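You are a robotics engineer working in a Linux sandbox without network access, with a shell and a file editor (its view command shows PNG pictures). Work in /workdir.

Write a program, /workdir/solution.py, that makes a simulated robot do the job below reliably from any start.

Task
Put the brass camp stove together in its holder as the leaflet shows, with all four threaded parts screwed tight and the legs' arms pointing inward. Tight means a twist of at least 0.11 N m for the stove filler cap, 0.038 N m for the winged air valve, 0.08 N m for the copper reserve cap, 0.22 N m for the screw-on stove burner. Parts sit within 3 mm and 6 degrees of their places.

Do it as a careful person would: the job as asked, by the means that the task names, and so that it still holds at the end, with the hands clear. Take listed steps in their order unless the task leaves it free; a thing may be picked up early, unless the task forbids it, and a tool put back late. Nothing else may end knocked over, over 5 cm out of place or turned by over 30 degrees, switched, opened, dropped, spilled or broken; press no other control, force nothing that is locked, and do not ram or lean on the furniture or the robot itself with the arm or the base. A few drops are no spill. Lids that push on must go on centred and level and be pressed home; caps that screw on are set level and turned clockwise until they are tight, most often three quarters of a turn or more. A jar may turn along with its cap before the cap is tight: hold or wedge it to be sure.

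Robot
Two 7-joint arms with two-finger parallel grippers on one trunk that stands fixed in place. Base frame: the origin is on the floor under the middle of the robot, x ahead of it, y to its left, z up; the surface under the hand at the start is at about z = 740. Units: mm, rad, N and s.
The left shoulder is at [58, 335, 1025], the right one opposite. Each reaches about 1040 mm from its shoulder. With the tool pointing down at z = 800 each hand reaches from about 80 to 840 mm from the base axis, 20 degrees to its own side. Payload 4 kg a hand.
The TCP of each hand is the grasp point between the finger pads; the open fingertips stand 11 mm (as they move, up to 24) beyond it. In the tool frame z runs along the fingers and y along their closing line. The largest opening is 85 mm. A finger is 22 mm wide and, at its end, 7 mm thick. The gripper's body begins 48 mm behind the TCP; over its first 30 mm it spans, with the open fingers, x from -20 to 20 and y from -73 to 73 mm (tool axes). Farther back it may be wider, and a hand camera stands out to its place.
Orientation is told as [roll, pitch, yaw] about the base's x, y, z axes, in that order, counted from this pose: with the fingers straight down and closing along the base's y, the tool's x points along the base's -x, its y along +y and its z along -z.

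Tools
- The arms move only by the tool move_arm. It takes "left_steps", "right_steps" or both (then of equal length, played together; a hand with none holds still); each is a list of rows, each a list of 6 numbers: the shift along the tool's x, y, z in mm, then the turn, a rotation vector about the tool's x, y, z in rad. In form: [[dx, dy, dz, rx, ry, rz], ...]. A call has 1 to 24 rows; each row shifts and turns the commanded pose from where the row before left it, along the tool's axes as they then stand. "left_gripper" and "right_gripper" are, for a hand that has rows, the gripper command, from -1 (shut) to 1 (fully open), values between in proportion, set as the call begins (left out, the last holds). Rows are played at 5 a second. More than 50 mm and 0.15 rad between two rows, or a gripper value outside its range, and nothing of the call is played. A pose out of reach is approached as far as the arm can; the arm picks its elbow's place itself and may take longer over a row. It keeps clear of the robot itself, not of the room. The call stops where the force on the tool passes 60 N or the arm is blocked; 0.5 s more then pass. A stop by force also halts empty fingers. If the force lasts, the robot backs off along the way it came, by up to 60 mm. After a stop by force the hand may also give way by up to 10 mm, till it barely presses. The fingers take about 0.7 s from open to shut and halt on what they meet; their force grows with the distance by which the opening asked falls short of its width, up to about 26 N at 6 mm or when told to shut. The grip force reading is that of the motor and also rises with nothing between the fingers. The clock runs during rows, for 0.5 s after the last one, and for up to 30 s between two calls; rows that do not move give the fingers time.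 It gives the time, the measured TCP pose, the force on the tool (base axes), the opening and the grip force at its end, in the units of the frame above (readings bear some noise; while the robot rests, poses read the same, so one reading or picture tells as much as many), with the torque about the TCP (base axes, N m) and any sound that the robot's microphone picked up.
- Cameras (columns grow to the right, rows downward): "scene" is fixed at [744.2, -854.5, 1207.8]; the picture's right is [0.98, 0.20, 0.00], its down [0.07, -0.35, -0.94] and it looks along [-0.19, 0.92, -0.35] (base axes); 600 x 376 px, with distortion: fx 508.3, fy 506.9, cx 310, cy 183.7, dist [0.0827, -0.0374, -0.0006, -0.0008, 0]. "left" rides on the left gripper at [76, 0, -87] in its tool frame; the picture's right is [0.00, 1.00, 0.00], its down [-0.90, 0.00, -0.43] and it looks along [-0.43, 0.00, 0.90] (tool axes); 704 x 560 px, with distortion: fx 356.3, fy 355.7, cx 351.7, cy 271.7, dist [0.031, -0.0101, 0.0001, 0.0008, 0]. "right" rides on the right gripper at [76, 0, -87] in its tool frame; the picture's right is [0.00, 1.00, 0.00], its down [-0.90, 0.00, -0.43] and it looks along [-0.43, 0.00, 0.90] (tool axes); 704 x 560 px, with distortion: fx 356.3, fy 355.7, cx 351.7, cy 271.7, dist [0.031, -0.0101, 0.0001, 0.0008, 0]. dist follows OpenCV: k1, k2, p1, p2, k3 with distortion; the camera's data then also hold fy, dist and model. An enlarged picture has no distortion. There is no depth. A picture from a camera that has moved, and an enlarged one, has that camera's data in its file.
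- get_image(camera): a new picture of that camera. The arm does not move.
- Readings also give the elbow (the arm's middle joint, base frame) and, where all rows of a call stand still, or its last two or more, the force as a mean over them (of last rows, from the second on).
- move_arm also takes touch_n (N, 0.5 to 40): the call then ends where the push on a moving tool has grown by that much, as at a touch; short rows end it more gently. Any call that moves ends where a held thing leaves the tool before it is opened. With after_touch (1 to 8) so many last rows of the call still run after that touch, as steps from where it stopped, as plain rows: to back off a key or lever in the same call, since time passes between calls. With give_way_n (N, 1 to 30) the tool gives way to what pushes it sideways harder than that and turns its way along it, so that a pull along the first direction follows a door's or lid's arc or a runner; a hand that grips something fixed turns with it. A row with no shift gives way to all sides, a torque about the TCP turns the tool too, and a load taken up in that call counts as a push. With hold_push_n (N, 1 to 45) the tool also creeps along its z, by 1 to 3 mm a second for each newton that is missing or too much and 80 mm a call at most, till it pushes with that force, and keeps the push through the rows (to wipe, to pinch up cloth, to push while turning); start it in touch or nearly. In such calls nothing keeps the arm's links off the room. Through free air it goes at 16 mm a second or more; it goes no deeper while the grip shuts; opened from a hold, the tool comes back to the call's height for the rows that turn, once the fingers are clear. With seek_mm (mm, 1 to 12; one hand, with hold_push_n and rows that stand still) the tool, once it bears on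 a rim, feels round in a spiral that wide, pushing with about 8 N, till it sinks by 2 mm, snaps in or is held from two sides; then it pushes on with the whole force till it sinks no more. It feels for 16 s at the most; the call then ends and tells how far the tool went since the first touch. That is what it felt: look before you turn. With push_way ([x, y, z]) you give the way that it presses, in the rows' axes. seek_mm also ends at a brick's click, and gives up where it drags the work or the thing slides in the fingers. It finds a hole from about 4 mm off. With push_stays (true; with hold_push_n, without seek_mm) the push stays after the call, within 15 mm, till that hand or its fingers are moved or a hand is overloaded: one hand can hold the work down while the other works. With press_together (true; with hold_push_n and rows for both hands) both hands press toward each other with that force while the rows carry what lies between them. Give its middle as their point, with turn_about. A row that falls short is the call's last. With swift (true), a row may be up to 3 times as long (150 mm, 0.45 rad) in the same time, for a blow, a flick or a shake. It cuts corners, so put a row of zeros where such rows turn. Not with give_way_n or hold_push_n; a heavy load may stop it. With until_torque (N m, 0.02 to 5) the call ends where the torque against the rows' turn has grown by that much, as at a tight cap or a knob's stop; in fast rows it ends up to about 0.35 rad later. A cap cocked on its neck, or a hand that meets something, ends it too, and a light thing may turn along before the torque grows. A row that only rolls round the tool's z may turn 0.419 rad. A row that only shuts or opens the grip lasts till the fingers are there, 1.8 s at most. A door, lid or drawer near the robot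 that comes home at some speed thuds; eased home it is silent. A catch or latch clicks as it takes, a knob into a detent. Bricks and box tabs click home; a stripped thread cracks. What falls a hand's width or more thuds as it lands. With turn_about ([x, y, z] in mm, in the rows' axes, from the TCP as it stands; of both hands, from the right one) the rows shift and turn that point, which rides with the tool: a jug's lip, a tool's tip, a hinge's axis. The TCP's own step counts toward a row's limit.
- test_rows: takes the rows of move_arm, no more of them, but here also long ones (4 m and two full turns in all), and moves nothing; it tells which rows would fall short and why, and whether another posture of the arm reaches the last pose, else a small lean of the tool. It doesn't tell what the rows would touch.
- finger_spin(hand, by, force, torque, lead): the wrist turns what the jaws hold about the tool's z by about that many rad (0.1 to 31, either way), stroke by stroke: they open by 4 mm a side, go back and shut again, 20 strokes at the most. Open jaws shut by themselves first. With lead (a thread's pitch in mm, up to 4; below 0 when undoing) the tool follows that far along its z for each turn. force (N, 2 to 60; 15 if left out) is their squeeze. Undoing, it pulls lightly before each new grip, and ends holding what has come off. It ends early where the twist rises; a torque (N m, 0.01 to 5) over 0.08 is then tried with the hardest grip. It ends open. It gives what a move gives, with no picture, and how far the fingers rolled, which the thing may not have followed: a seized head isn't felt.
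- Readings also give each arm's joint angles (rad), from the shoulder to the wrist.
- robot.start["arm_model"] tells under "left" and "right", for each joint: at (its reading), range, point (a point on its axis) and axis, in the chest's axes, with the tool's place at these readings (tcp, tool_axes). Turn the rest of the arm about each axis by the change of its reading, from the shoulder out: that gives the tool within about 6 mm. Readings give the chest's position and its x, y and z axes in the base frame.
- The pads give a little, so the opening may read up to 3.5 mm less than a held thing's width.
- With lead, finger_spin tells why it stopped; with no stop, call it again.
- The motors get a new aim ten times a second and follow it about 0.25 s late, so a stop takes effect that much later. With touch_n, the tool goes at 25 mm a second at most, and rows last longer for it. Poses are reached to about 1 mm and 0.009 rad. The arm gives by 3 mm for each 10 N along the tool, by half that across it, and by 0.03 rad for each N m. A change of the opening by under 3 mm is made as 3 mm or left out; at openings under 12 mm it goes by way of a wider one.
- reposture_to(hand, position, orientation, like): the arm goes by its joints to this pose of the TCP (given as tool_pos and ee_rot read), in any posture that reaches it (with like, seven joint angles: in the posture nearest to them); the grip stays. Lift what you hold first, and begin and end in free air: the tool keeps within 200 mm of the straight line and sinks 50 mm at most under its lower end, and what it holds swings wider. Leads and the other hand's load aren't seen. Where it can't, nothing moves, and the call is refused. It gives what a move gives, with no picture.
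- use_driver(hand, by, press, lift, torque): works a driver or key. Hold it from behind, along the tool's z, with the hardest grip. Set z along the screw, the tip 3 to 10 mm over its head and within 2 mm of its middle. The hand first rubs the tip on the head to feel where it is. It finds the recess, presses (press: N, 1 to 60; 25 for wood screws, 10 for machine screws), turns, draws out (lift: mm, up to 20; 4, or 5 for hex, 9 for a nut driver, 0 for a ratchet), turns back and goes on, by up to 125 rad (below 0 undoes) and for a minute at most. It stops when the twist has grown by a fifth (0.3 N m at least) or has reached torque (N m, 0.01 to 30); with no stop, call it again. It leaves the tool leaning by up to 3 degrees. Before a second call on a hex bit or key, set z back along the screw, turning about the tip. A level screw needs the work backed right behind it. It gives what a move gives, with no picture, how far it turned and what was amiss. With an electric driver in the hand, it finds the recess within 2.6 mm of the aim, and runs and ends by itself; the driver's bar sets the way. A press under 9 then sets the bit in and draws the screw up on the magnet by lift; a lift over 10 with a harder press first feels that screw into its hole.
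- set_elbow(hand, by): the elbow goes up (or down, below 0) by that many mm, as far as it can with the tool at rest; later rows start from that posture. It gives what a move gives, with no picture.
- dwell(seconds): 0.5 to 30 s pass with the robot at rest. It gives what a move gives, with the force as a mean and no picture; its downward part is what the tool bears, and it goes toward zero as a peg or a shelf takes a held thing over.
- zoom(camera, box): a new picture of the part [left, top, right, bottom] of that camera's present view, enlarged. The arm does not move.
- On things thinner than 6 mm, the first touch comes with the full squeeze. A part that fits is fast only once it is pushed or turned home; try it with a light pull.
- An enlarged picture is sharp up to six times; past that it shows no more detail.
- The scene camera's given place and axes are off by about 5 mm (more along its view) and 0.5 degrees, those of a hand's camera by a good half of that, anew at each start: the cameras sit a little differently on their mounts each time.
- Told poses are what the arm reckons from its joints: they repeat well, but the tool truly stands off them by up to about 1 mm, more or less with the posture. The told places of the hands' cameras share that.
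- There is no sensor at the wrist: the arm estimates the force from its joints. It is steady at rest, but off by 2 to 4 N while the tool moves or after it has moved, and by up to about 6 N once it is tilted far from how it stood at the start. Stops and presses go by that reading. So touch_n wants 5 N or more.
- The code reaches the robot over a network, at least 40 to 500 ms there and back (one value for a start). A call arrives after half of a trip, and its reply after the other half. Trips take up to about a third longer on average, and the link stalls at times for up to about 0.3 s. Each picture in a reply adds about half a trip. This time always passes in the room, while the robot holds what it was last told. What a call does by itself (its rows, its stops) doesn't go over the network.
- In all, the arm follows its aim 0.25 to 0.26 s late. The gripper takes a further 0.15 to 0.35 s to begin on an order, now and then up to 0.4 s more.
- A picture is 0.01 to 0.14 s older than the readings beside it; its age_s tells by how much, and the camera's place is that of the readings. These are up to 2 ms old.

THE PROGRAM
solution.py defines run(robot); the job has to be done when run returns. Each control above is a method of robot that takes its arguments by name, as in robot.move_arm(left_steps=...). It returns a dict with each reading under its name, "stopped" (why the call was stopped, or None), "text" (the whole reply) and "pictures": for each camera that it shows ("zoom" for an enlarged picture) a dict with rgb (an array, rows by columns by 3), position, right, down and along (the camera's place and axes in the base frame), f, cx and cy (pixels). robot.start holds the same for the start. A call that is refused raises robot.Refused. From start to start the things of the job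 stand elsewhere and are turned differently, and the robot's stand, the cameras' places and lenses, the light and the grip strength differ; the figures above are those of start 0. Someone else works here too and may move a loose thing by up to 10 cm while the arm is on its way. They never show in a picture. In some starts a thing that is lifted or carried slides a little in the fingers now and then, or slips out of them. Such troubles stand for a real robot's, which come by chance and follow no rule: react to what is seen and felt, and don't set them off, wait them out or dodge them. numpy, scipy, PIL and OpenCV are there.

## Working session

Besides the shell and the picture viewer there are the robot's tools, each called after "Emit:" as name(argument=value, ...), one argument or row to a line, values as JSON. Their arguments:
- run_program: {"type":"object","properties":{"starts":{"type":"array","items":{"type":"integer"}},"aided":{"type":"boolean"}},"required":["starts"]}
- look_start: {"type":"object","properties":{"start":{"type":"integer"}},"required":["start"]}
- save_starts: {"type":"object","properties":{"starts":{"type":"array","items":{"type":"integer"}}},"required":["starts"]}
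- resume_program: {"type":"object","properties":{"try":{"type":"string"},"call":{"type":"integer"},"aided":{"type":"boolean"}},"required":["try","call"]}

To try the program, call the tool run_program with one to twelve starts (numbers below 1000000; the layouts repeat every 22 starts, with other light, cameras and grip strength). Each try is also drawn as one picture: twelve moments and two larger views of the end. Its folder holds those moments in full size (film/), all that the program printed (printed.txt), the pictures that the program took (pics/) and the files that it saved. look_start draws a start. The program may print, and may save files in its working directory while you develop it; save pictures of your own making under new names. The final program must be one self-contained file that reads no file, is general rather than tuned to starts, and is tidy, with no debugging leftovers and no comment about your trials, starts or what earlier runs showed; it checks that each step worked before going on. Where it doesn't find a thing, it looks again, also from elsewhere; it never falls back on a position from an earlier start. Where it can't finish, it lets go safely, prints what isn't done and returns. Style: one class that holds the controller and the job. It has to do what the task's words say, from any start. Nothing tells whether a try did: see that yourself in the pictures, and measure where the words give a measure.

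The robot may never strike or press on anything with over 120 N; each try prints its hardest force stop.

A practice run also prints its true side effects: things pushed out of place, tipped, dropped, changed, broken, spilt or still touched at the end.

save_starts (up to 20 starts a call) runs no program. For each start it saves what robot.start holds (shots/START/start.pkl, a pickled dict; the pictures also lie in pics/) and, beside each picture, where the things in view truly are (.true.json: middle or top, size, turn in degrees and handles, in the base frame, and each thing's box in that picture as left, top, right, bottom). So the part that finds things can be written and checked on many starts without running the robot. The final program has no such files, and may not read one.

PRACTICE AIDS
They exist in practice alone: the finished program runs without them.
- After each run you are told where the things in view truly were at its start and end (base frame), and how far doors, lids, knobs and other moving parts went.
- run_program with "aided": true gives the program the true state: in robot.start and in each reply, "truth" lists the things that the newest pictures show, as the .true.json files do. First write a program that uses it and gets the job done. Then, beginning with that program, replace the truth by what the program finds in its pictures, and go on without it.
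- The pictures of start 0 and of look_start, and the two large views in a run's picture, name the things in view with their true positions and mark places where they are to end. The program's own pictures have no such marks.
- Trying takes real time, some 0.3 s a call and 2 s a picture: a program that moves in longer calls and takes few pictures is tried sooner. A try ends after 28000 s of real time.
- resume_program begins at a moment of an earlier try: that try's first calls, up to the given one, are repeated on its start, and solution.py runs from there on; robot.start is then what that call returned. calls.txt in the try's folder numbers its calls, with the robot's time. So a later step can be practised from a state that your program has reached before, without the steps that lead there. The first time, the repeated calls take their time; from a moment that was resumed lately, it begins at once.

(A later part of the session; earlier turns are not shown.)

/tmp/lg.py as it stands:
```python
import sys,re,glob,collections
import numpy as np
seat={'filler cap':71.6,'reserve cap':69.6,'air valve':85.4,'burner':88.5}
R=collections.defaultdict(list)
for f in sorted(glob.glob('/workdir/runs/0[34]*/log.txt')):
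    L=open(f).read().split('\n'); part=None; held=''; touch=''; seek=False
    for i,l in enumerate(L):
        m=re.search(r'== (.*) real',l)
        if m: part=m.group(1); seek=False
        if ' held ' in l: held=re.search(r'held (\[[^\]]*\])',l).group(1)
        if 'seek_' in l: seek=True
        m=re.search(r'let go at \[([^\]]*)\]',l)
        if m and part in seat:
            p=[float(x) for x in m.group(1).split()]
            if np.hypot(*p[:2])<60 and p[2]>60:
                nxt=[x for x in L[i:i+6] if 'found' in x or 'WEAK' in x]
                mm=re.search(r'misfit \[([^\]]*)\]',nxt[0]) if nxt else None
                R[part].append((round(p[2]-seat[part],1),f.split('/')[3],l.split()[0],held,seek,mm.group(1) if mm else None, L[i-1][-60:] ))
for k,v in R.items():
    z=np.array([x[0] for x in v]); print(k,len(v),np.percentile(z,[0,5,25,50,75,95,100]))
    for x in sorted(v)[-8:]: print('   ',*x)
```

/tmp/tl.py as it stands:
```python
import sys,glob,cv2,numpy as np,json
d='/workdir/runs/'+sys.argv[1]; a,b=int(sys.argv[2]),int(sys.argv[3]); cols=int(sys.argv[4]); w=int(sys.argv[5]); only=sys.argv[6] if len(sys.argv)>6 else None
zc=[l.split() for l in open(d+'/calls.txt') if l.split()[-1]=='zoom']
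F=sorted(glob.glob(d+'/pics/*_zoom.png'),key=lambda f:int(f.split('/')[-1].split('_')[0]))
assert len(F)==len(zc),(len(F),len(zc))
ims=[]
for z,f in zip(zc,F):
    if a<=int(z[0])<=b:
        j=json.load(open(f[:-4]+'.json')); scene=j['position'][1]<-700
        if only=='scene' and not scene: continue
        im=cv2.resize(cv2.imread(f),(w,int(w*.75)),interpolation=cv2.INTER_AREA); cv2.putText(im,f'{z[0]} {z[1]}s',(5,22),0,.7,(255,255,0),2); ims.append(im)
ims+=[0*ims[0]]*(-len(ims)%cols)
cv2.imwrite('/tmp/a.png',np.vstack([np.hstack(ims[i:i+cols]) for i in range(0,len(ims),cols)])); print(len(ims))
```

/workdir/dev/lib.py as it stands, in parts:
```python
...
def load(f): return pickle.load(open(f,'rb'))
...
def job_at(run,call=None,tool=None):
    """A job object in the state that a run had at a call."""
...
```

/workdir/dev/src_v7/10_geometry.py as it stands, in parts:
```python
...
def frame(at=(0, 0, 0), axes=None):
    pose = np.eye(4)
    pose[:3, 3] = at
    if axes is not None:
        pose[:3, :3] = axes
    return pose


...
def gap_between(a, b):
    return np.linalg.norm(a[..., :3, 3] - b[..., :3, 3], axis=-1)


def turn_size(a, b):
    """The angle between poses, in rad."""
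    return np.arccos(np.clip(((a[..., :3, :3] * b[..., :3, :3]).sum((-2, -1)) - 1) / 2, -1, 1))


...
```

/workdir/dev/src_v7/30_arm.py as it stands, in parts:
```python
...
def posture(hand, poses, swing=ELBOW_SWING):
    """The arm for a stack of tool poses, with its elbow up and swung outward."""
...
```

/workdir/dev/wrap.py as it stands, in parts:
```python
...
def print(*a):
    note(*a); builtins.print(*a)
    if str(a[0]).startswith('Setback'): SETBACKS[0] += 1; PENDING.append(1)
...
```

```bash
cd /workdir; sed -i "s/if ' held ' in l: held=.*/if ' held [' in l: held=re.search(r'held (\\\\[[^\\\\]]*\\\\])',l).group(1)/" /tmp/lg.py; python3 /tmp/lg.py | cut -c1-230
```

```text
filler cap 81 [-6.4 -3.2 -1.4 -0.8 -0.3  0.6  2.2]
    0.2 046_start20 145 [-0.3 -0.1 -0.3] False 0.1 3.3 0.1 0.  1.4 -0.7  0.3] Mz -0.11 gap 25.2 r6 the force on the tool ch
    0.3 037_start17 234 [-0.2  0.   0.1] False 0.2 4.1 0.3 0.  -0.7  0.6  2.8] Mz 0.03 gap 25.6 r6 the force on the tool ch
    0.4 041_start124 142 [-0.2 -0.1  2. ] False 0.3 3.6 0.4 0.  -1.  -0.5  1.1] Mz 0.03 gap 25.1 r6 the force on the tool ch
    0.6 038_start16 143 [-0.1  0.1 -0.1] False 0.4 3.4 0.3 0.   0.  -0.7  2.3] Mz 0.24 gap 25.2 r6 the force on the tool ch
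    0.6 046_start17 152 [ 0.2 -0.  -0.5] False 0.3 4.  0.5 0.  [ 1.  -0.1  1.7] Mz 0.0 gap 25.6 r6 the force on the tool ch
    0.6 046_start8 154 [ 0.5 -0.  -0.4] False 0.1 4.1 0.3 0.  -1.3  0.4 -0.4] Mz 0.13 gap 25.2 r6 the force on the tool ch
    0.8 031_start54 144 [-0.3 -0.1 -0.5] False 0.2 3.3 0.8 0.  0.4  1.   0.7] Mz -0.04 gap 25.2 r6 the force on the tool ch
    2.2 045_start19 243 [-0.9 -0.1  1.6] False 0.4 3.5 0.6 0.  F [1.1 1.2 1.2] Mz 0.16 gap 25.6 r6 the force on the tool ch
reserve cap 78 [-1.2   -0.215  0.1    0.2    0.6    0.915  1.1  ]
    0.7 046_start8 258 [ 0.9 -0.  -0.7] False 0.2 4.  0.9 0.  -1.   0.6  1.5] Mz 0.02 gap 22.4 r8 the force on the tool ch
    0.8 046_start15 235 [ 0.1  0.1 -0.2] False 0.3 3.8 0.4 0.  [-0.5 -0.1  1.6] Mz 0.2 gap 22.8 r7 the force on the tool ch
    0.8 046_start4 243 [ 0.6 -0.  -0.6] False 0.2 4.  0.9 0.  F [0.8 0.5 0.4] Mz 0.11 gap 22.8 r7 the force on the tool ch
    0.9 041_start19 236 [ 0.4 -0.  -0.4] False 0.6 4.2 2.3 0.  F [0.4 1.9 0.7] Mz 0.08 gap 22.8 r7 the force on the tool ch
    1.0 037_start7 358 [ 0.8  0.  -0.4] False 0.3 3.9 0.6 0.  -0.6 -0.9  0.9] Mz 0.09 gap 22.8 r7 the force on the tool ch
    1.0 045_start117 268 [ 0.3 -0.  -0.7] False 0.4 4.  0.7 0.  h=5 [695.4 100.5 843.5] F [-2.1 -0.6  5.6] Mz 0.15 gap 22.8 
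    1.1 037_start14 398 [ 0.2 -0.  -0.7] False 0.2 3.9 0.3 0.  -0.4 -1.   2. ] Mz 0.06 gap 22.8 r7 the force on the tool ch
    1.1 038_start7 263 [ 0.4 -0.1 -0.8] False 0.2 3.8 0.3 0.  [-0.1 -1.  -0.1] Mz 0.0 gap 22.8 r7 the force on the tool ch
air valve 77 [-6.1  -2.52 -1.3  -0.8  -0.3   1.74  2.2 ]
    0.4 038_start17 349 [ 0.1  0.2 -0.7] False 0.4 3.4 0.7 0.  F [0.5 0.8 2.3] Mz 0.04 gap 24.8 r6 the force on the tool ch
    0.9 046_start19 520 [-1.3 -0.2  2. ] False 0.5 2.6 1.4 0.  0.1  1.2 -0.6] Mz -0.07 gap 24.8 r5 the force on the tool ch
    1.2 041_start7 390 [ 0.3 -0.2 -0.9] False 0.6 3.  5.7 0.  F [1.1 0.6 1.1] Mz 0.01 gap 24.8 r6 the force on the tool ch
    1.7 046_start21 392 [-0.6  0.1  1.1] False 0.2 2.2 0.6 0.  -0.8 -1.   1.8] Mz 0.24 gap 24.8 r6 the force on the tool ch
    1.9 046_start4 407 [-1.5 -0.1  1.4] False   4.9   8.5 106.2   0.  -1.3  0.3  0.4] Mz 0.04 gap 24.9 r6 the force on the tool ch
    2.1 041_start4 396 [-1.1 -0.2  1.2] False 0.2 2.4 1.8 0.  [-1.3  1.9 -0.5] Mz 0.1 gap 24.9 r5 the force on the tool ch
    2.1 045_start12 381 [-0.9 -0.1  0.4] False 0.1 2.8 2.6 0.  -0.8  0.1  2. ] Mz 0.12 gap 24.9 r6 the force on the tool ch
    2.2 038_start7 383 [ 0.9  0.  -1.5] False 0.5 2.6 1.7 0.  0.7  0.5 -0.1] Mz -0.02 gap 24.8 r5 the force on the tool ch
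burner 70 [-1.5   -1.155 -0.8   -0.6   -0.4   -0.2   -0.1  ]
    -0.2 038_start18 630 [ 0.2 -0.1 -0.3] False 0.1 7.  0.3 0.  F [1.8 2.4 1.1] Mz 0.02 gap 37.9 r6 the force on the tool ch
    -0.2 041_start17 516 [ 0.5 -0.4 -0. ] False 0.2 7.3 0.3 0.   F [1.2 0.4 2.3] Mz 0.0 gap 38.2 r7 the force on the tool ch
    -0.2 041_start4 570 [ 0.1 -0.4 -0.1] False 0.2 6.8 1.5 0.  h=5 [670.3  21.3 889.2] F [-0.3  3.2  0.3] Mz 0.21 gap 37.2 
    -0.2 046_start12 754 [-0.4 -0.9 -0. ] False 0.3 6.9 0.5 0.  F [1.5 0.5 1. ] Mz 0.13 gap 38.4 r6 the force on the tool ch
    -0.2 046_start6 569 [-0.2  0.2 -0.2] False 0.1 7.1 0.1 0.  -0.4  0.7  1.2] Mz 0.04 gap 38.0 r7 the force on the tool ch
    -0.1 038_start17 530 [ 0.1 -0.2 -0.6] False 0.1 7.4 0.2 0.   0.9 -0.3  1.8] Mz 0.03 gap 38.2 r6 the force on the tool ch
    -0.1 038_start4 559 [ 0.4 -0.3  0. ] False 0.2 6.6 0.7 0.  2.4  1.6 -0.3] Mz -0.02 gap 38.1 r6 the force on the tool ch
    -0.1 045_start50 621 [ 0.1 -0.1 -0.1] False 0.3 7.2 0.4 0.  -1.5  2.5  1.3] Mz 0.09 gap 37.7 r6 the force on the tool ch
```

```bash
cd /workdir; export OMP_NUM_THREADS=1 OPENBLAS_NUM_THREADS=1; cat > /tmp/r2.py <<'EOF'
exec(open('/workdir/dev/lib.py').read())
SS=load('/workdir/runs/046_start2/states.pkl'); print(sorted(SS)[-14:])
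job=job_at('046_start2',778)
S=SS[812]; print('aim', S['aim'], [ (h,p) for h,p in S['parts'][8]['failures']])
h,p=S['parts'][8]['failures'][0]
a=posture(h,p[None]); print(a.slack,a.span_room,a.joints)
S=SS[870]
for h,p in S['parts'][8]['failures']:
    a=posture(h,p[None]); print(h,p[:3,3],a.slack,a.span_room,a.joints)
EOF
python3 /tmp/r2.py; grep -h -A3 "== leg" runs/045_start2/log.txt | head -40 | cut -c1-200; grep -l "did not get there" runs/*/log.txt runs/*/printed.txt
```

```text
[670, 677, 689, 736, 743, 771, 778, 812, 870, 1110, 1142, 1163, 1173, 1220]
aim [[ -0.69  -0.73   0.01 321.78]
 [ -0.73   0.69   0.01  -4.28]
 [ -0.01   0.    -1.   901.63]
 [  0.     0.     0.     1.  ]] [('right', array([[  0.72,   0.7 ,  -0.01, 651.46],
       [  0.7 ,  -0.72,  -0.01,  -0.86],
       [ -0.01,   0.  ,  -1.  , 953.85],
       [  0.  ,   0.  ,   0.  ,   1.  ]])), ('left', array([[  0.72,   0.7 ,   0.  , 651.84],
       [  0.7 ,  -0.72,   0.  ,  -0.49],
       [  0.01,   0.  ,  -1.  , 959.59],
       [  0.  ,   0.  ,   0.  ,   1.  ]])), ('right', array([[  0.  ,   0.77,  -0.64, 344.6 ],
       [  1.  ,  -0.  ,   0.  ,  -4.18],
       [ -0.  ,  -0.64,  -0.77, 909.75],
       [  0.  ,   0.  ,   0.  ,   1.  ]]))]
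[0.11] [0.11] [[ 0.45  1.07 -0.32  0.41  0.29  1.69  0.19]]
right [651.46  -0.86 953.85] [0.11] [0.11] [[ 0.45  1.07 -0.32  0.41  0.29  1.69  0.19]]
left [651.84  -0.49 959.59] [0.11] [0.11] [[ 0.45  1.06 -0.32  0.41  0.29  1.69 -1.35]]
right [344.6   -4.18 909.75] [0.38] [1.35] [[ 0.4   0.87 -0.39  1.27 -0.15  1.59  0.87]]
 722  1217 == leg real 2035
 728  1225  found r [321.4  -4.6 752.2] tilt 2.3 moved 1 [2, 0.69, 0.74, 0.89]
 728  1225  plan r seat 0 cost 18 w 6 gap 6 lean 2/0 tip [ -0.  -0. 100.] 6s
 737  1244  reach: part moved [ 0.1 -0.2 -0.2] err [0.7 0.7 0.4]
--
 754  1272 == leg real 2091
 761  1278  body [-0.   0.1  0. ] 0.0 0.58 837
 761  1278  found r [652.3  -0.3 783. ] tilt 0.9 misfit [ 1.  -0.3  0.9  0.1] [2, 0.66, 0.71, 0.83]
 761  1278 == leg real 2097
 767  1285  found r [358.  -38.8 752. ] tilt 2.4 moved 0 [2, 0.7, 0.76, 0.86]
 767  1285  plan r seat 0 cost 13 w 6 gap 6 lean 2/0 tip [ -0.   0. 100.] 0s
 775  1295  reach: part moved [-0.1  0.1 -0. ] err [ 1.   0.1 -0.3]
--
 791  1317 == leg real 2136
 798  1323  body [-0.1  0.2 -0. ] 0.1 0.71 621
 798  1323  found r [532.2 -30.5 783.2] tilt 1.1 misfit [ 0.7 -0.1  1.1  0.6] [2, 0.67, 0.73, 0.74]
 798  1323 == leg real 2142
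 804  1331  found r [394.1 -72.7 752.3] tilt 2.6 moved 1 [2, 0.69, 0.74, 0.87]
 804  1331  plan r seat 0 cost 14 w 6 gap 6 lean 3/0 tip [  0.   0. 100.] 1s
 810  1340  reach: part moved [ 0.4 -0.2  0. ] err [0.3 0.1 0. ]
--
 826  1362 == leg real 2186
 833  1368  body [ 0.  -0.3  0. ] -0.0 0.62 804
 833  1368  found r [ 619.  -119.6  783.4] tilt 0.6 misfit [0.2 0.1 0.6 0.7] [2, 0.63, 0.68, 0.73]
 833  1368 == pot ring real 2192
runs/037_start11/log.txt
runs/037_start7/log.txt
runs/046_start2/log.txt
runs/037_start11/printed.txt
runs/037_start7/printed.txt
runs/046_start2/printed.txt
```

```bash
cd /workdir; ls runs/046_start2 runs/046_start2/film
```

```text
runs/046_start2:
calls.txt
film
film.png
log.pkl
log.txt
pics
printed.txt
solution.py
states.pkl

runs/046_start2/film:
00_0s.png
01_80s.png
02_176s.png
03_322s.png
04_501s.png
05_797s.png
06_1215s.png
07_1511s.png
08_1880s.png
09_2325s.png
10_2900s.png
11_3406s.png
```

```bash
cd /workdir; export OMP_NUM_THREADS=1 OPENBLAS_NUM_THREADS=1; cat > /tmp/r3.py <<'EOF'
exec(open('/workdir/dev/lib.py').read())
R=[]
for d in sorted(glob.glob('/workdir/runs/0[34]*/log.pkl')):
    for l in load(d):
        if 'joints' in l and l['camera']!='scene':
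            j=l['joints']; a=posture(l['hand'],l['tool'][None])
            R.append((j[3],731-100*a.span_room[0],d.split('/')[3],l['call'],l['hand'],l['tool'][:3,3].round(),np.array(j),bool(l['held'])))
R.sort(key=lambda r:r[0]); print(len(R))
for r in R[:25]: print(*r)
print([ (round(R[i][0],2),round(R[i][1])) for i in (50,100,200,400,800)])
for l in load('/workdir/runs/045_start2/log.pkl'):
    if 737<l['call']<754: print(l['call'],l['camera'],l['tool'][:3,3],l['joints'])
S=load('/workdir/shots/0/start.pkl'); print(S['arm_model']['right'])
EOF
python3 /tmp/r3.py; grep -B6 -A3 "did not get there" runs/037_start11/log.txt runs/037_start7/log.txt | cut -c1-220 | head -60
```

```text
12739
0.038 735.7822765812256 037_start7 595 right [674.  23. 920.] [ 0.52  1.27  0.18  0.04 -0.18  1.83  0.21] False
0.038 734.2533218272905 041_start7 575 left [705.  58. 935.] [ 0.4   1.25  0.19  0.04 -0.19  1.86 -1.18] False
0.04 735.0432343408407 045_start117 598 left [706.  57. 937.] [ 0.4   1.25  0.19  0.04 -0.19  1.85 -1.18] False
0.042 735.6989905297049 037_start4 607 right [670.  21. 936.] [ 0.51  1.27 -1.17  0.04  1.15  1.84  1.28] False
0.042 734.198877668601 038_start7 598 left [707.  58. 936.] [ 0.4   1.25  0.1   0.04 -0.1   1.85 -1.18] False
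0.044 735.7659632708081 037_start7 1047 right [680.  22. 913.] [ 0.51  1.27  0.48  0.04 -0.5   1.81  0.12] False
0.047 735.1737518652842 037_start7 501 right [675.  24. 913.] [ 0.51  1.29 -0.54  0.05  0.53  1.81  0.28] False
0.197 731.1532971033979 037_start7 243 right [676.  24. 891.] [ 0.45  1.31 -1.13  0.2   1.09  1.75  1.2 ] False
0.241 729.4911958347851 041_start15 856 left [655. -13. 954.] [ 0.49  1.14 -0.25  0.24  0.24  1.77  0.76] True
0.248 728.4765294471016 046_start15 852 left [653. -14. 953.] [ 0.45  1.18 -0.79  0.25  0.74  1.79  0.69] True
0.25 729.7005768610076 045_start113 509 left [731.  68. 832.] [ 0.17  1.35 -0.03  0.25 -0.44  1.6  -0.23] False
0.258 728.1906989441884 031_start49 529 left [611.  30. 816.] [ 0.26  1.42 -0.79  0.26  0.37  1.85  2.73] False
0.274 728.9493161396156 045_start26 804 left [671.  21. 965.] [ 0.51  1.11  0.35  0.27 -0.33  1.78 -0.34] True
0.278 727.8487723106713 045_start117 693 right [702.  53. 939.] [ 0.49  1.16 -0.37  0.28  0.34  1.55  0.03] True
0.279 728.8219260530367 041_start4 782 left [721.  70. 952.] [ 0.46  1.13  0.17  0.28  0.    1.68 -1.17] True
0.283 727.3280155315497 036_start5 578 left [609.  28. 817.] [ 0.26  1.4  -0.65  0.28  0.24  1.83  2.75] False
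0.286 727.8812159128296 041_start4 739 left [670.  22. 963.] [ 0.43  1.11 -0.25  0.29  0.23  1.76  0.69] True
0.288 728.2764651873861 045_start26 915 right [689. -47. 951.] [ 0.41  1.12 -0.1   0.29  0.09  1.73  1.39] True
0.291 727.697849254917 038_start7 934 left [716. -15. 909.] [ 0.57  1.18  0.27  0.29 -0.13  1.55 -0.74] True
0.291 727.5632650749902 041_start4 697 left [747. 102. 816.] [ 0.31  1.31 -0.09  0.29  0.1   1.53 -1.17] False
0.295 727.4259638169292 045_start26 840 left [720.  70. 954.] [0.45 1.12 0.03 0.29 0.14 1.66 1.94] True
0.297 728.4094929331201 038_start4 742 left [672.  22. 963.] [ 0.5   1.1   0.32  0.3  -0.29  1.76  0.68] True
0.298 725.6966800203064 045_start15 890 left [654. -12. 952.] [ 0.41  1.19 -1.03  0.3   0.95  1.79  0.64] True
0.304 726.1984043300522 046_start0 1027 left [618. -47. 953.] [ 0.54  1.14 -0.55  0.3   0.54  1.78  0.62] True
0.309 725.9171260133344 037_start10 708 left [742.  79. 816.] [ 0.28  1.33 -0.59  0.31  0.58  1.53 -0.31] False
[(0.37, 724), (0.44, 717), (0.48, 715), (0.53, 710), (0.61, 701)]
746 right [650.75  -2.06 955.12] [0.555, 1.026, 0.223, 0.476, -0.188, 1.642, 0.33]
747 scene [650.75  -2.06 955.12] [0.555, 1.026, 0.223, 0.476, -0.188, 1.642, 0.33]
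{'at': [0.14294, 0.38624, -0.55868, 1.41965, 0.20403, 1.39347, 2.4377], 'range': [[-3.05433, 3.05433], [-2.19911, 2.19911], [-3.05433, 3.05433], [0.03491, 2.53073], [-3.05433, 3.05433], [-2.04204, 2.04204], [-3.05433, 3.05433]], 'point': [[60.0, -330.0, -128.4], [60.8, -335.3, 0.0], [140.1, -330.3, 194.9], [214.7, -314.1, 391.0], [367.2, -176.4, 355.5], [446.5, -108.7, 336.9], [446.4, -108.6, 169.4]], 'axis': [[0.0, 0.0, 1.0], [-0.1425, 0.9898, 0.0], [-0.3729, -0.0537, -0.9263], [-0.6068, 0.7694, 0.1997], [-0.7501, -0.6374, 0.1764], [-0.6475, 0.7621, 0.0003], [0.0002, -0.0002, 1.0]], 'slides': [False, False, False, False, False, False, False], 'tcp': [446.3, -108.5, 27.4], 'tool_axes': [[-1.0, -0.0004, 0.0002], [-0.0004, 1.0, 0.0002], [-0.0002, 0.0002, -1.0]]}
runs/037_start11/log.txt- 698  1302  let go at [-0.8  0.6 87.7]
runs/037_start11/log.txt- 700  1305 == burner real 1785
runs/037_start11/log.txt- 707  1312  body [-0.1  0.2 -0. ] 0.3 0.68 646
runs/037_start11/log.txt- 707  1312  found l [669.8 -48.7 837. ] tilt 0.3 misfit [0.3 7.  0.3 0. ] [2, 0.63, 0.69, 0.91]
runs/037_start11/log.txt- 709  1318 UNWIND None [0.569, 1.236, 0.325, 0.04, -0.304, 1.859, -1.3]
runs/037_start11/log.txt- 713  1339 UNWIND None [0.543, 1.243, -0.122, 0.038, 0.117, 1.861, -1.304]
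runs/037_start11/log.txt:Setback with the burner: the arm did not get there.
runs/037_start11/log.txt- 717  1360  RECOVER 47.4 0.1
runs/037_start11/log.txt- 717  1360 == burner real 1818
runs/037_start11/log.txt- 724  1368  body [-0.1 -0.1  0. ] 0.2 0.59 718
--
runs/037_start7/log.txt-1106  1780  tight? True
runs/037_start7/log.txt-1106  1780 == air valve real 2323
runs/037_start7/log.txt-1113  1788  body [0. 0. 0.] 0.0 0.18 745
runs/037_start7/log.txt-1113  1788  found r [683.5  21.4 832. ] tilt 22.7 misfit [ 5.9  0.8 22.7  0. ] [2, 0.51, 0.56, 0.96]
runs/037_start7/log.txt-1114  1798 UNWIND None [0.506, 1.274, 0.344, 0.035, -0.365, 1.827, 0.091]
runs/037_start7/log.txt-1117  1811 UNWIND None [0.515, 1.285, 0.15, 0.04, -0.141, 1.815, 0.115]
runs/037_start7/log.txt:Setback with the air valve: the arm did not get there.
runs/037_start7/log.txt-1120  1824  RECOVER 34.8 0.1
runs/037_start7/log.txt-1120  1824 == air valve real 2358
runs/037_start7/log.txt-1131  1848  body [0. 0. 0.] 0.0 0.17 907
runs/037_start7/log.txt-1131  1848  found r [680.7  26.4 835.4] tilt 4.5 misfit [5.6 4.2 4.5 0. ] [3, 0.49, 0.53, 0.95]
runs/037_start7/log.txt-1132  1865 UNWIND None [0.522, 1.269, 0.304, 0.038, -0.311, 1.833, 0.108]
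runs/037_start7/log.txt-1135  1878 UNWIND None [0.524, 1.276, 0.103, 0.038, -0.103, 1.822, 0.133]
runs/037_start7/log.txt:Setback with the air valve: the arm did not get there.
runs/037_start7/log.txt-1138  1893  RECOVER 34.8 0.1
runs/037_start7/log.txt-1138  1893 == air valve real 2425
runs/037_start7/log.txt-1145  1900  body [0. 0. 0.] 0.0 0.18 749
```

```bash
cd /workdir; export OMP_NUM_THREADS=1 OPENBLAS_NUM_THREADS=1; cat > /tmp/r4.py <<'EOF'
exec(open('/workdir/dev/lib.py').read())
M=load('/workdir/shots/2/start.pkl')['arm_model']
def fk(h,q):
    m=M[h]; T=np.eye(4)
    for p,a,q0,qi in zip(m['point'],m['axis'],m['at'],q):
        T=T@frame(p)@frame(axes=Rotation.from_rotvec(np.array(a)*(qi-q0)).as_matrix())@frame(-np.array(p))
    return frame((0,0,1024.7))@T@frame(m['tcp'],np.array(m['tool_axes']).T)
SS=load('/workdir/runs/046_start2/states.pkl'); aim=SS[812]['parts'][8]['failures'][0][1]
print(SS[812]['offsets'])
for q in ([0.532, 1.058, 0.127, 0.475, -0.065, 1.639, 0.305],[0.555, 1.026, 0.223, 0.476, -0.188, 1.642, 0.33]):
    T=fk('right',q); print(T[:3,3],gap_between(T,aim),turn_size(T,aim))
np.set_printoptions(precision=5)
print(aim, aim[:3,:3]@aim[:3,:3].T)
for l in load('/workdir/runs/046_start2/log.pkl'):
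    if 778<l['call']<830: print(l['call'],l['camera'],l['tool'][:3,3],fk(l['hand'],l['joints'])[:3,3])
EOF
python3 /tmp/r4.py; grep -n "def turn_size" -A8 src/10_geometry.py; grep -n "def between" -A10 src/10_geometry.py; grep -n "def plumb" -A8 src/*.py;  sed -n 737,754p runs/045_start2/calls.txt
```

```text
{'left': array([ 0.32, -0.12, -0.14]), 'right': array([-0.32,  0.12, -0.07]), 'scene': array([0., 0., 0.])}
[654.3  -15.6  933.53] 25.27333122052819 0.047083340737224186
[650.61  -1.35 955.5 ] 1.9232634518870817 0.01847497523565088
[[  0.71625   0.69782  -0.00605 651.46489]
 [  0.69779  -0.71628  -0.0059   -0.85508]
 [ -0.00845   0.       -0.99996 953.85429]
 [  0.        0.        0.        1.     ]] [[ 1. -0.  0.]
 [-0.  1.  0.]
 [ 0.  0.  1.]]
781 right [374.48186  -6.18206 979.02512] [374.81211  -5.55849 979.09442]
784 right [ 321.68186 -104.28206  951.22512] [ 322.08402 -104.31135  951.30208]
788 right [325.38186   0.01794 921.52512] [325.97434   0.35974 921.74679]
815 right [321.58186  -3.88206 985.52512] [322.13672  -4.36333 985.4441 ]
818 right [358.78186  32.61794 976.12512] [358.46969  32.72043 976.56318]
821 right [391.68186 -75.28206 950.32512] [391.90696 -75.06886 950.68967]
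824 right [367.88186 -50.08206 933.22512] [368.21537 -50.20489 933.07247]
827 right [276.08186  41.31794 934.22512] [275.86097  41.18512 934.64626]
66:def turn_size(a, b):
67-    """The angle between poses, in rad."""
68-    return np.arccos(np.clip(((a[..., :3, :3] * b[..., :3, :3]).sum((-2, -1)) - 1) / 2, -1, 1))
69-
70-
71-def between(a, b, count):
72-    """Evenly spaced poses that lead from a to b in so many steps."""
73-    poses = np.tile(np.eye(4), (count + 1, 1, 1))
74-    poses[:, :3, 3] = np.linspace(a[:3, 3], b[:3, 3], count + 1)
71:def between(a, b, count):
72-    """Evenly spaced poses that lead from a to b in so many steps."""
73-    poses = np.tile(np.eye(4), (count + 1, 1, 1))
74-    poses[:, :3, 3] = np.linspace(a[:3, 3], b[:3, 3], count + 1)
75-    poses[:, :3, :3] = a[:3, :3] @ Rotation.from_rotvec(np.linspace(0, turn_between(a, b), count + 1)).as_matrix()
76-    return poses
77-
78-
79-# ---------------------------------------------------------------- shapes made of tubes and prisms
80-
81-def tube(radius, z0, z1, bore=0.0, at=(0, 0), soft=(0, 0), pose=np.eye(4)):
src/10_geometry.py:52:def plumb(pose, pivot=0):
src/10_geometry.py-53-    """The pose stood upright about the point at this height on its axis."""
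src/10_geometry.py-54-    return frame(apply(pose, Z * pivot) - Z * pivot) @ turned(Z, heading(pose[:3, 0]))
src/10_geometry.py-55-
src/10_geometry.py-56-
src/10_geometry.py-57-def turn_between(a, b):
src/10_geometry.py-58-    """Rotation vector, in the axes of pose a, that turns it into pose b."""
src/10_geometry.py-59-    return Rotation.from_matrix(a[:3, :3].T @ b[:3, :3]).as_rotvec()
src/10_geometry.py-60-
737 1243.7 s move_arm
738 1244.9 s move_arm
739 1245.6 s move_arm
740 1246.4 s move_arm
741 1247.1 s move_arm
742 1248.5 s move_arm
743 1254.0 s move_arm
744 1258.9 s move_arm
745 1260.0 s dwell
746 1260.0 s zoom
747 1260.1 s zoom
748 1263.3 s move_arm
749 1264.0 s move_arm
750 1264.8 s move_arm
751 1265.7 s move_arm
752 1269.7 s move_arm
753 1270.8 s move_arm
754 1272.2 s move_arm
```

```bash
cd /workdir; cat > solution.py <<'EOF'
import numpy as np
def run(robot):
    print(robot.start.get('text'))
    print([ (t['name'], t['centre'], t.get('yaw')) for t in robot.start.get('truth') or [] if 'leg' in t['name'] or 'board' in t['name']])
    r = robot.zoom(camera='scene', box=[60, 40, 400, 300])
    r = robot.get_image(camera='right')
    print(r['text'])
    r = robot.get_image(camera='scene')
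    r = robot.dwell(seconds=1)
    print(r['text'])
    print(robot.test_rows(right_steps=[[0, 0, -20, 0, 0, 0]])['text'])
EOF
ls dev
```

```text
aided.py
ba.py
base0.py
base1.py
bodies.pkl
cal.pkl
dims.py
force_shove.py
force_straighten.py
gather.py
inner_cache.py
inner_lure.py
inner_tiles.py
laydown.py
laymix.py
leaf.py
lg
lib.py
old_held.py
ortho.py
poses.pkl
pv.py
r.py
rackwatch.py
reg_fit.py
reg_held.py
reg_held_sum.py
reg_seat.py
reg_sum.py
resume.py
sim.py
simleg.py
solution_035.py
solution_039.py
solution_042.py
src_v1
src_v2
src_v3
src_v4
src_v5
src_v6
src_v7
sub.py
tight.py
tile.py
top.py
vis0.py
wrap.py
x1.py
```

Emit:
resume_program(
  try="046_start2",
  call=800,
  aided=true,
)

```text
start 2: the program ran to its end; ended at 1359 s after 5 calls; force stops 0; side effects: st leg0 is still touched; picture: runs/047_start2/film.png
truly, at the start (base frame, mm): spirit cup middle [670.0, 67.0, 746.0], turned 70.0 degrees; inner flame cap middle [800.0, -44.0, 749.0], turned -35.0 degrees; black outer flame cap middle [551.0, -196.0, 752.0], turned 153.0 degrees; stove windshield middle [430.0, -125.0, 775.0], turned 170.0 degrees; stove leg middle [333.0, 8.0, 820.0], turned -133.0 degrees; stove leg middle [369.0, -26.0, 820.0], turned -133.0 degrees; stove leg middle [406.0, -60.0, 820.0], turned -133.0 degrees; iron pot ring middle [497.0, 112.0, 768.0], turned -43.0 degrees; stove filler cap middle [486.0, -186.0, 751.0], turned 28.0 degrees; winged air valve middle [777.0, -360.0, 746.0], turned 18.0 degrees; copper reserve cap middle [631.0, -349.0, 749.0], turned 126.0 degrees; screw-on stove burner middle [789.0, -244.0, 766.0], turned -32.0 degrees; stove frame board middle [436.0, 46.0, 756.0], turned -43.0 degrees; brass stove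 body middle [610.0, -49.0, 796.0], turned -45.0 degrees; stove leaflet middle [787.0, 187.0, 873.0], turned -40.0 degrees
truly, at the end (base frame, mm): spirit cup middle [600.0, -51.0, 834.0], turned 114.0 degrees; inner flame cap middle [599.0, -52.0, 880.0], turned 42.0 degrees; black outer flame cap middle [599.0, -51.0, 883.0], turned 123.0 degrees; stove windshield middle [600.0, -54.0, 851.0], turned 170.0 degrees; stove leg middle [627.0, -6.0, 949.0], turned 41.0 degrees; stove leg middle [369.0, -26.0, 820.0], turned -133.0 degrees; stove leg middle [406.0, -60.0, 820.0], turned -133.0 degrees; iron pot ring middle [497.0, 112.0, 768.0], turned -43.0 degrees; stove filler cap middle [568.0, -83.0, 828.0], turned -13.0 degrees; winged air valve middle [568.0, -83.0, 842.0], turned -180.0 degrees; copper reserve cap middle [588.0, -8.0, 825.0], turned 61.0 degrees; screw-on stove burner middle [600.0, -52.0, 858.0], turned -98.0 degrees; brass stove body middle [609.0, -50.0, 797.0], turned -45.0 degrees; stove leaflet middle [787.0, 187.0, 873.0], turned -40.0 degrees; stove frame board middle [436.0, 46.0, 756.0], turned -43.0 degrees; stove burner board middle [714.0, -205.0, 751.0], turned -45.0 degrees
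truly, parts that move: light switch rocker turns from -7 (shut) to 7 (open) degrees: 7 at the start, 7 to 7 on the way, 7 at the end; door lever turns from 0 (shut) to 40 (open) degrees: -0 at the start, -0 to -0 on the way, -0 at the end
t: 1357.0
left_tool_pos: [420.0, 500.7, 1060.6]
left_ee_rot: [-0.002, 0.002, 1.047]
left_wrist_force: [1.0, -0.6, -1.3]
left_moment: [0.05, 0.15, 0.03]
left_finger_gap: 59.7
left_grasp_force: 0.1
left_joint angles: [-0.309, 0.216, 0.173, 1.566, -0.04, 1.365, 2.58]
left_elbow: [145.8, 363.2, 1435.0]
right_tool_pos: [650.8, 12.5, 978.2]
right_ee_rot: [-0.028, 0.038, -2.37]
right_wrist_force: [5.9, 17.7, 26.4]
right_moment: [0.51, 0.61, -0.47]
right_finger_gap: 6.7
right_grasp_force: 41.0
right_joint angles: [0.522, 1.04, 0.093, 0.372, -0.12, 1.702, 0.278]
right_elbow: [377.8, -154.1, 1237.0]
right joints allow a turn about the tool's z of: [3.491, -2.793]
chest position: [-0.4, 0.3, 1024.7]
chest axes: [[1.0, 0.0, 0.0004], [0.0, 1.0, -0.0004], [-0.0004, 0.0004, 1.0]]
[('stove leg', [628.0, -6.0, 949.0], 41.0), ('stove leg', [369.0, -26.0, 820.0], -133.0), ('stove leg', [406.0, -60.0, 820.0], -133.0), ('stove frame board', [436.0, 46.0, 756.0], -43.0), ('stove burner board', [714.0, -205.0, 751.0], -45.0)]
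taken
t: 1358.8
left_tool_pos: [420.1, 500.7, 1060.6]
left_ee_rot: [-0.002, 0.002, 1.049]
left_wrist_force: [0.9, -0.4, -1.4]
left_mean force: [1.05, -0.52, -1.35]
left_moment: [0.03, 0.13, 0.03]
left_finger_gap: 59.7
left_grasp_force: 0.0
left_joint angles: [-0.309, 0.216, 0.173, 1.566, -0.04, 1.365, 2.58]
left_elbow: [145.8, 363.2, 1435.0]
right_tool_pos: [649.9, 12.3, 978.4]
right_ee_rot: [-0.027, 0.035, -2.372]
right_wrist_force: [5.2, 17.3, 26.8]
right_mean force: [5.46, 17.47, 26.75]
right_moment: [0.44, 0.74, -0.49]
right_finger_gap: 6.7
right_grasp_force: 41.2
right_joint angles: [0.522, 1.044, 0.094, 0.363, -0.12, 1.71, 0.278]
right_elbow: [377.9, -153.0, 1236.0]
chest position: [-0.3, 0.3, 1024.7]
chest axes: [[1.0, 0.0, 0.0004], [0.0, 1.0, -0.0005], [-0.0004, 0.0005, 1.0]]
every row is in reach
```

```bash
cd /workdir; ls runs/047_start2/pics | tail -12; python3 - <<'EOF'
import cv2,glob,numpy as np
F=sorted(glob.glob('/workdir/runs/047_start2/pics/*.png'))[-6:]
print(F)
ims=[cv2.resize(cv2.imread(f),(700,520)) for f in F if 'zoom' in f or 'right' in f][-2:]
cv2.imwrite('/tmp/a.png',np.hstack(ims))
EOF
```

```text
852_zoom.json
852_zoom.png
853_right.json
853_right.png
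854_scene.json
854_scene.png
['/workdir/runs/047_start2/pics/852_zoom.png', '/workdir/runs/047_start2/pics/853_right.png', '/workdir/runs/047_start2/pics/854_scene.png']
```

View /tmp/a.png

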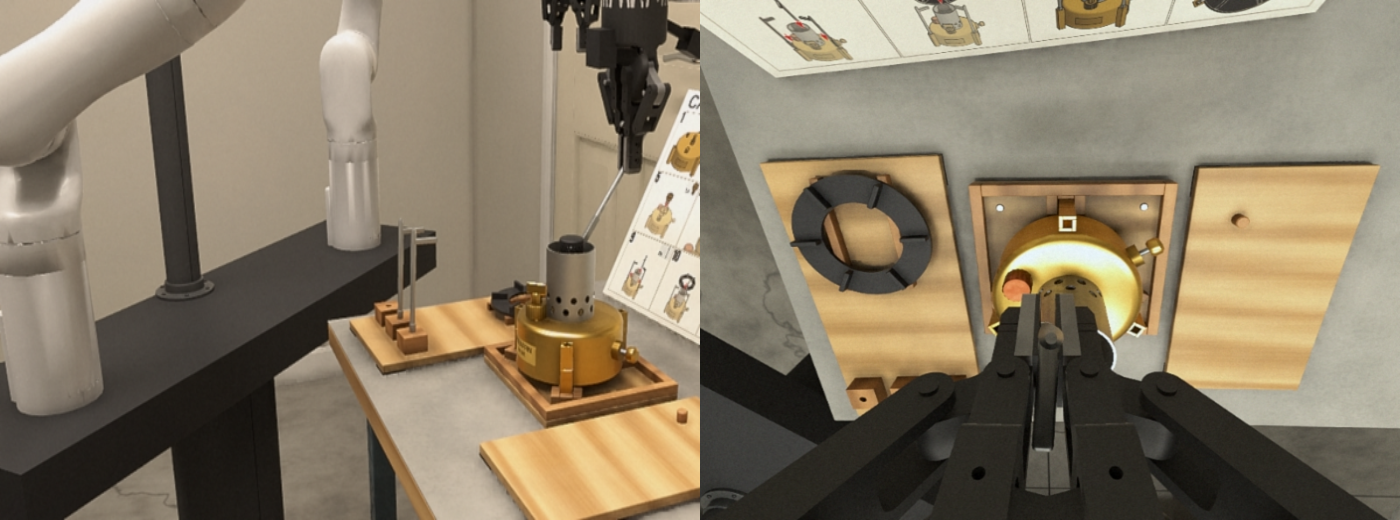

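Emit:
resume_program(
  try="046_start2",
  call=799,
  aided=true,
)

```text
start 2: the program ran to its end; ended at 1354 s after 5 calls; force stops 0; side effects: st leg0 is still touched; picture: runs/048_start2/film.png
truly, at the start (base frame, mm): spirit cup middle [670.0, 67.0, 746.0], turned 70.0 degrees; inner flame cap middle [800.0, -44.0, 749.0], turned -35.0 degrees; black outer flame cap middle [551.0, -196.0, 752.0], turned 153.0 degrees; stove windshield middle [430.0, -125.0, 775.0], turned 170.0 degrees; stove leg middle [333.0, 8.0, 820.0], turned -133.0 degrees; stove leg middle [369.0, -26.0, 820.0], turned -133.0 degrees; stove leg middle [406.0, -60.0, 820.0], turned -133.0 degrees; iron pot ring middle [497.0, 112.0, 768.0], turned -43.0 degrees; stove filler cap middle [486.0, -186.0, 751.0], turned 28.0 degrees; winged air valve middle [777.0, -360.0, 746.0], turned 18.0 degrees; copper reserve cap middle [631.0, -349.0, 749.0], turned 126.0 degrees; screw-on stove burner middle [789.0, -244.0, 766.0], turned -32.0 degrees; stove frame board middle [436.0, 46.0, 756.0], turned -43.0 degrees; brass stove body middle [610.0, -49.0, 796.0], turned -45.0 degrees; stove leaflet middle [787.0, 187.0, 873.0], turned -40.0 degrees
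truly, at the end (base frame, mm): spirit cup middle [602.0, -50.0, 833.0], turned 114.0 degrees; inner flame cap middle [601.0, -50.0, 879.0], turned 41.0 degrees; black outer flame cap middle [601.0, -49.0, 882.0], turned 123.0 degrees; stove windshield middle [601.0, -49.0, 850.0], turned 171.0 degrees; stove leg middle [510.0, -23.0, 881.0], turned 123.0 degrees; stove leg middle [369.0, -26.0, 820.0], turned -133.0 degrees; stove leg middle [406.0, -60.0, 820.0], turned -133.0 degrees; iron pot ring middle [497.0, 112.0, 768.0], turned -43.0 degrees; stove filler cap middle [569.0, -81.0, 828.0], turned -14.0 degrees; winged air valve middle [569.0, -81.0, 842.0], turned 180.0 degrees; copper reserve cap middle [590.0, -6.0, 824.0], turned 60.0 degrees; screw-on stove burner middle [601.0, -49.0, 857.0], turned -99.0 degrees; brass stove body middle [610.0, -49.0, 796.0], turned -46.0 degrees; stove frame board middle [436.0, 46.0, 756.0], turned -43.0 degrees; stove leaflet middle [787.0, 187.0, 873.0], turned -40.0 degrees; stove burner board middle [714.0, -205.0, 751.0], turned -45.0 degrees
truly, parts that move: light switch rocker turns from -7 (shut) to 7 (open) degrees: 7 at the start, 7 to 7 on the way, 7 at the end; door lever turns from 0 (shut) to 40 (open) degrees: -0 at the start, -0 to -0 on the way, -0 at the end
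t: 1352.0
left_tool_pos: [420.4, 500.3, 1060.8]
left_ee_rot: [-0.002, 0.002, 1.047]
left_wrist_force: [0.4, -0.4, -0.8]
left_moment: [-0.03, 0.05, 0.07]
left_finger_gap: 59.7
left_grasp_force: 0.1
left_joint angles: [-0.309, 0.216, 0.173, 1.566, -0.04, 1.365, 2.58]
left_elbow: [144.8, 363.2, 1436.0]
right_tool_pos: [508.3, -1.7, 958.7]
right_ee_rot: [-0.115, -0.051, -0.988]
right_wrist_force: [-1.6, -1.4, 0.2]
right_moment: [-0.05, -0.24, 0.02]
right_finger_gap: 6.4
right_grasp_force: 40.9
right_joint angles: [0.616, 0.749, -0.08, 1.04, 0.094, 1.475, 1.459]
right_elbow: [296.8, -169.1, 1333.0]
right joints allow a turn about the tool's z of: [5.061, -1.92]
chest position: [0.0, -0.1, 1024.7]
chest axes: [[1.0, 0.0, 0.0], [0.0, 1.0, 0.0], [0.0, 0.0, 1.0]]
[('stove leg', [511.0, -23.0, 881.0], 123.0), ('stove leg', [369.0, -26.0, 820.0], -133.0), ('stove leg', [406.0, -60.0, 820.0], -133.0), ('stove frame board', [436.0, 46.0, 756.0], -43.0), ('stove burner board', [714.0, -205.0, 751.0], -45.0)]
taken
t: 1353.9
left_tool_pos: [420.4, 500.3, 1060.7]
left_ee_rot: [0.0, 0.002, 1.047]
left_wrist_force: [0.3, -0.4, -0.8]
left_mean force: [0.36, -0.29, -0.74]
left_moment: [-0.03, 0.05, 0.08]
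left_finger_gap: 59.7
left_grasp_force: 0.1
left_joint angles: [-0.309, 0.216, 0.173, 1.566, -0.04, 1.365, 2.58]
left_elbow: [146.0, 363.1, 1434.9]
right_tool_pos: [507.3, -2.1, 958.9]
right_ee_rot: [-0.115, -0.051, -0.986]
right_wrist_force: [-1.4, -0.8, 0.8]
right_mean force: [-1.29, -0.86, 0.71]
right_moment: [-0.15, -0.25, -0.04]
right_finger_gap: 6.4
right_grasp_force: 41.2
right_joint angles: [0.616, 0.745, -0.08, 1.047, 0.094, 1.47, 1.459]
right_elbow: [295.9, -170.0, 1334.0]
chest position: [0.0, -0.1, 1024.7]
chest axes: [[1.0, 0.0, 0.0], [0.0, 1.0, 0.0], [0.0, 0.0, 1.0]]
every row is in reach
```

```bash
cd /workdir; python3 - <<'EOF'
import cv2,glob,numpy as np
F=sorted(glob.glob('/workdir/runs/048_start2/pics/*.png'))[-6:]
ims=[cv2.resize(cv2.imread(f),(700,520)) for f in F if 'zoom' in f or 'right' in f][-2:]
cv2.imwrite('/tmp/a.png',np.hstack(ims))
EOF
```

```text
(no output)
```

View /tmp/a.png

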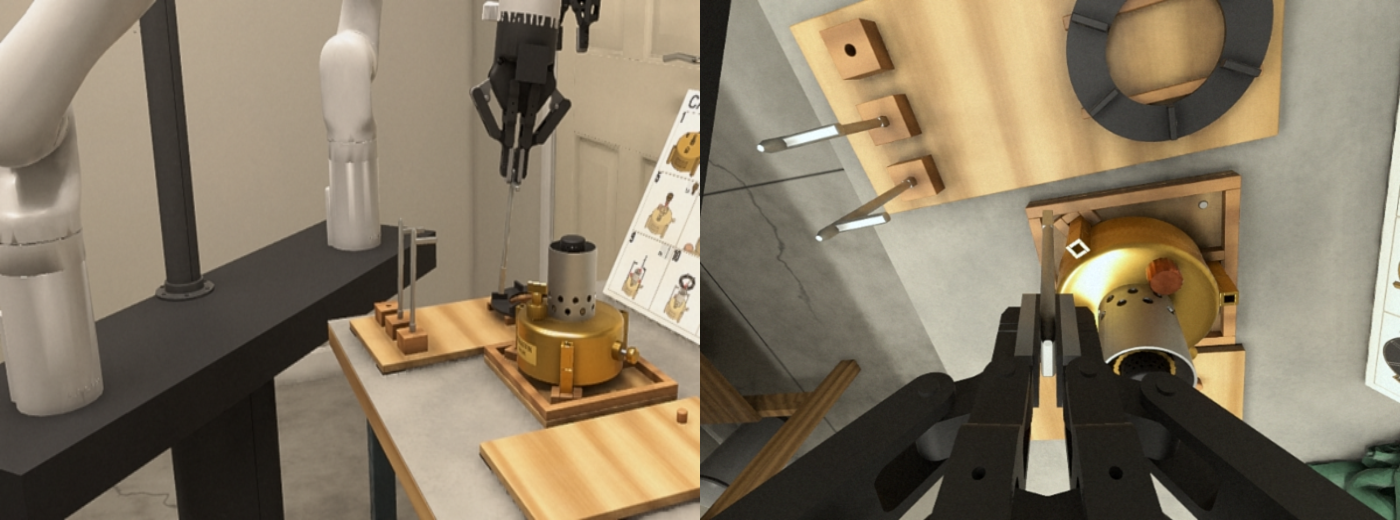

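```bash
cd /workdir; awk '$1>=769 && $1<=945' runs/046_start11/log.txt | cut -c1-200; python3 /tmp/tl.py 046_start11 930 945 3 500
```

```text
 769  1492  found r [ 779.7 -288.5  751.7] tilt 1.8 moved 3 [2, 0.64, 0.69, 0.95]
 769  1492  SHOVE from [ 779.7 -288.5  751.7] tilt 2
 775  1510  SHOVED to [ 807.8 -288.4  751.7] 19s
 775  1510 == inner flame cap real 2492
 781  1516  found r [ 804.1 -294.6  750.5] tilt 90.7 moved 7 [2, 0.71, 0.77, 0.96]
 781  1516  plan r [ 703.8 -231.9  755.9] 23 cost 68 w 20 gap 6 lean 16/63 tip [-2.5 -0.  14.1] 25s
 790  1545  reach: part moved [-0.  -1.6 -0.2] err [-0.2 -0.7 -0.4]
 792  1547  RECOVER 0.0 25.8
 795  1552 == inner flame cap real 2557
 810  1581  found r [ 827.9 -322.9  760.4] tilt 178.6 moved 2 [2, 0.53, 0.58, 0.96]
 810  1581  plan r [497.8  80.  762.2] 90 cost 126 w 20 gap 6 lean 61/30 tip [ 3.2 -0.   6.7] 16s
 814  1597  RECOVER 31.8 0.1
 814  1597 == inner flame cap real 2636
 823  1612  WEAK r [ 817.1 -327.4  751.7] tilt 72.0 moved 13 [3, 0.01, 0.01, 0.97]
 839  1654  found r [ 888.6 -262.4  757.5] tilt 179.0 moved 16 [2, 0.79, 0.87, 0.96]
 839  1654  plan r [497.8  80.  762.2] 90 cost 128 w 20 gap 6 lean 59/30 tip [ 3.2 -0.   6.7] 19s
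 847  1676  reach: part moved [1.2 0.1 0.2] err [ 0.4 -0.4  0.4]
 848  1679    touch=5 [ 878.  -276.2  760.8] F [-1.9 -1.1  2.5] Mz 0.24 gap 31.8 r8 the force on the tool ch
 851  1683  picked 20.4
 855  1694  held [-0.2  0.1 -0.3] [0.1 0.6 0.5] 0.85 141
 858  1700    touch=5 [500.9  77.6 780.7] F [-1.5 -0.2  2.7] Mz -0.03 gap 20.4 r9 the force on the tool ch
 858  1700  let go at [-212.6  -30.6   13.8]
 860  1702 == inner flame cap real 2778
 866  1710  found r [497.3  75.3 764.7] tilt 88.8 moved 5 [2, 0.52, 0.56, 0.89]
 866  1710  plan r [ 705.5 -228.9  752. ] 0 cost 55 w 20 gap 6 lean 44/45 tip [3.5 0.  9. ] 11s
 874  1733  reach: part moved [-1.1  0.2 -0.2] err [-0.5 -0.2 -0.3]
 875  1735    touch=5 [471.9  85.4 776.1] F [ 1.1 -1.6  2.7] Mz 0.29 gap 32.6 r6 the force on the tool ch
 878  1739  picked 20.4
 879  1746  RECOVER 0.0 22.9
 882  1750 == inner flame cap real 2830
 901  1803  WEAK r [ 372.8 -123.8  752.2] tilt 59.1 moved 22 [3, 0.17, 0.18, 0.9]
 910  1823  WEAK r [ 400.9 -131.3  751. ] tilt 96.5 moved 19 [3, 0.12, 0.13, 0.95]
 920  1852  WEAK r [606.4  24.8 759.6] tilt 56.9 moved 18 [3, 0.24, 0.26, 0.69, 'unsure']
 930  1880  WEAK r [543.2 -41.3 768.8] tilt 86.3 moved 19 [3, 0.22, 0.23, 0.78, 'unsure']
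 938  1904  found r [596.7 -49.  759.8] tilt 50.1 moved 12 [2, 0.6, 0.67, 0.92]
 938  1904  no plan
 938  1904  SHOVE from [596.7 -49.  759.8] tilt 50
 938  1904  RECOVER 11.8 0.1
 938  1904 == inner flame cap real 3105
 945  1949  found r [595.1 -49.  761.1] tilt 48.2 moved 2 [2, 0.49, 0.53, 0.93]
 945  1949  no plan
 945  1949  SHOVE from [595.1 -49.  761.1] tilt 48
 945  1949  RECOVER 11.8 0.1
 945  1949 == inner flame cap real 3235
6
```

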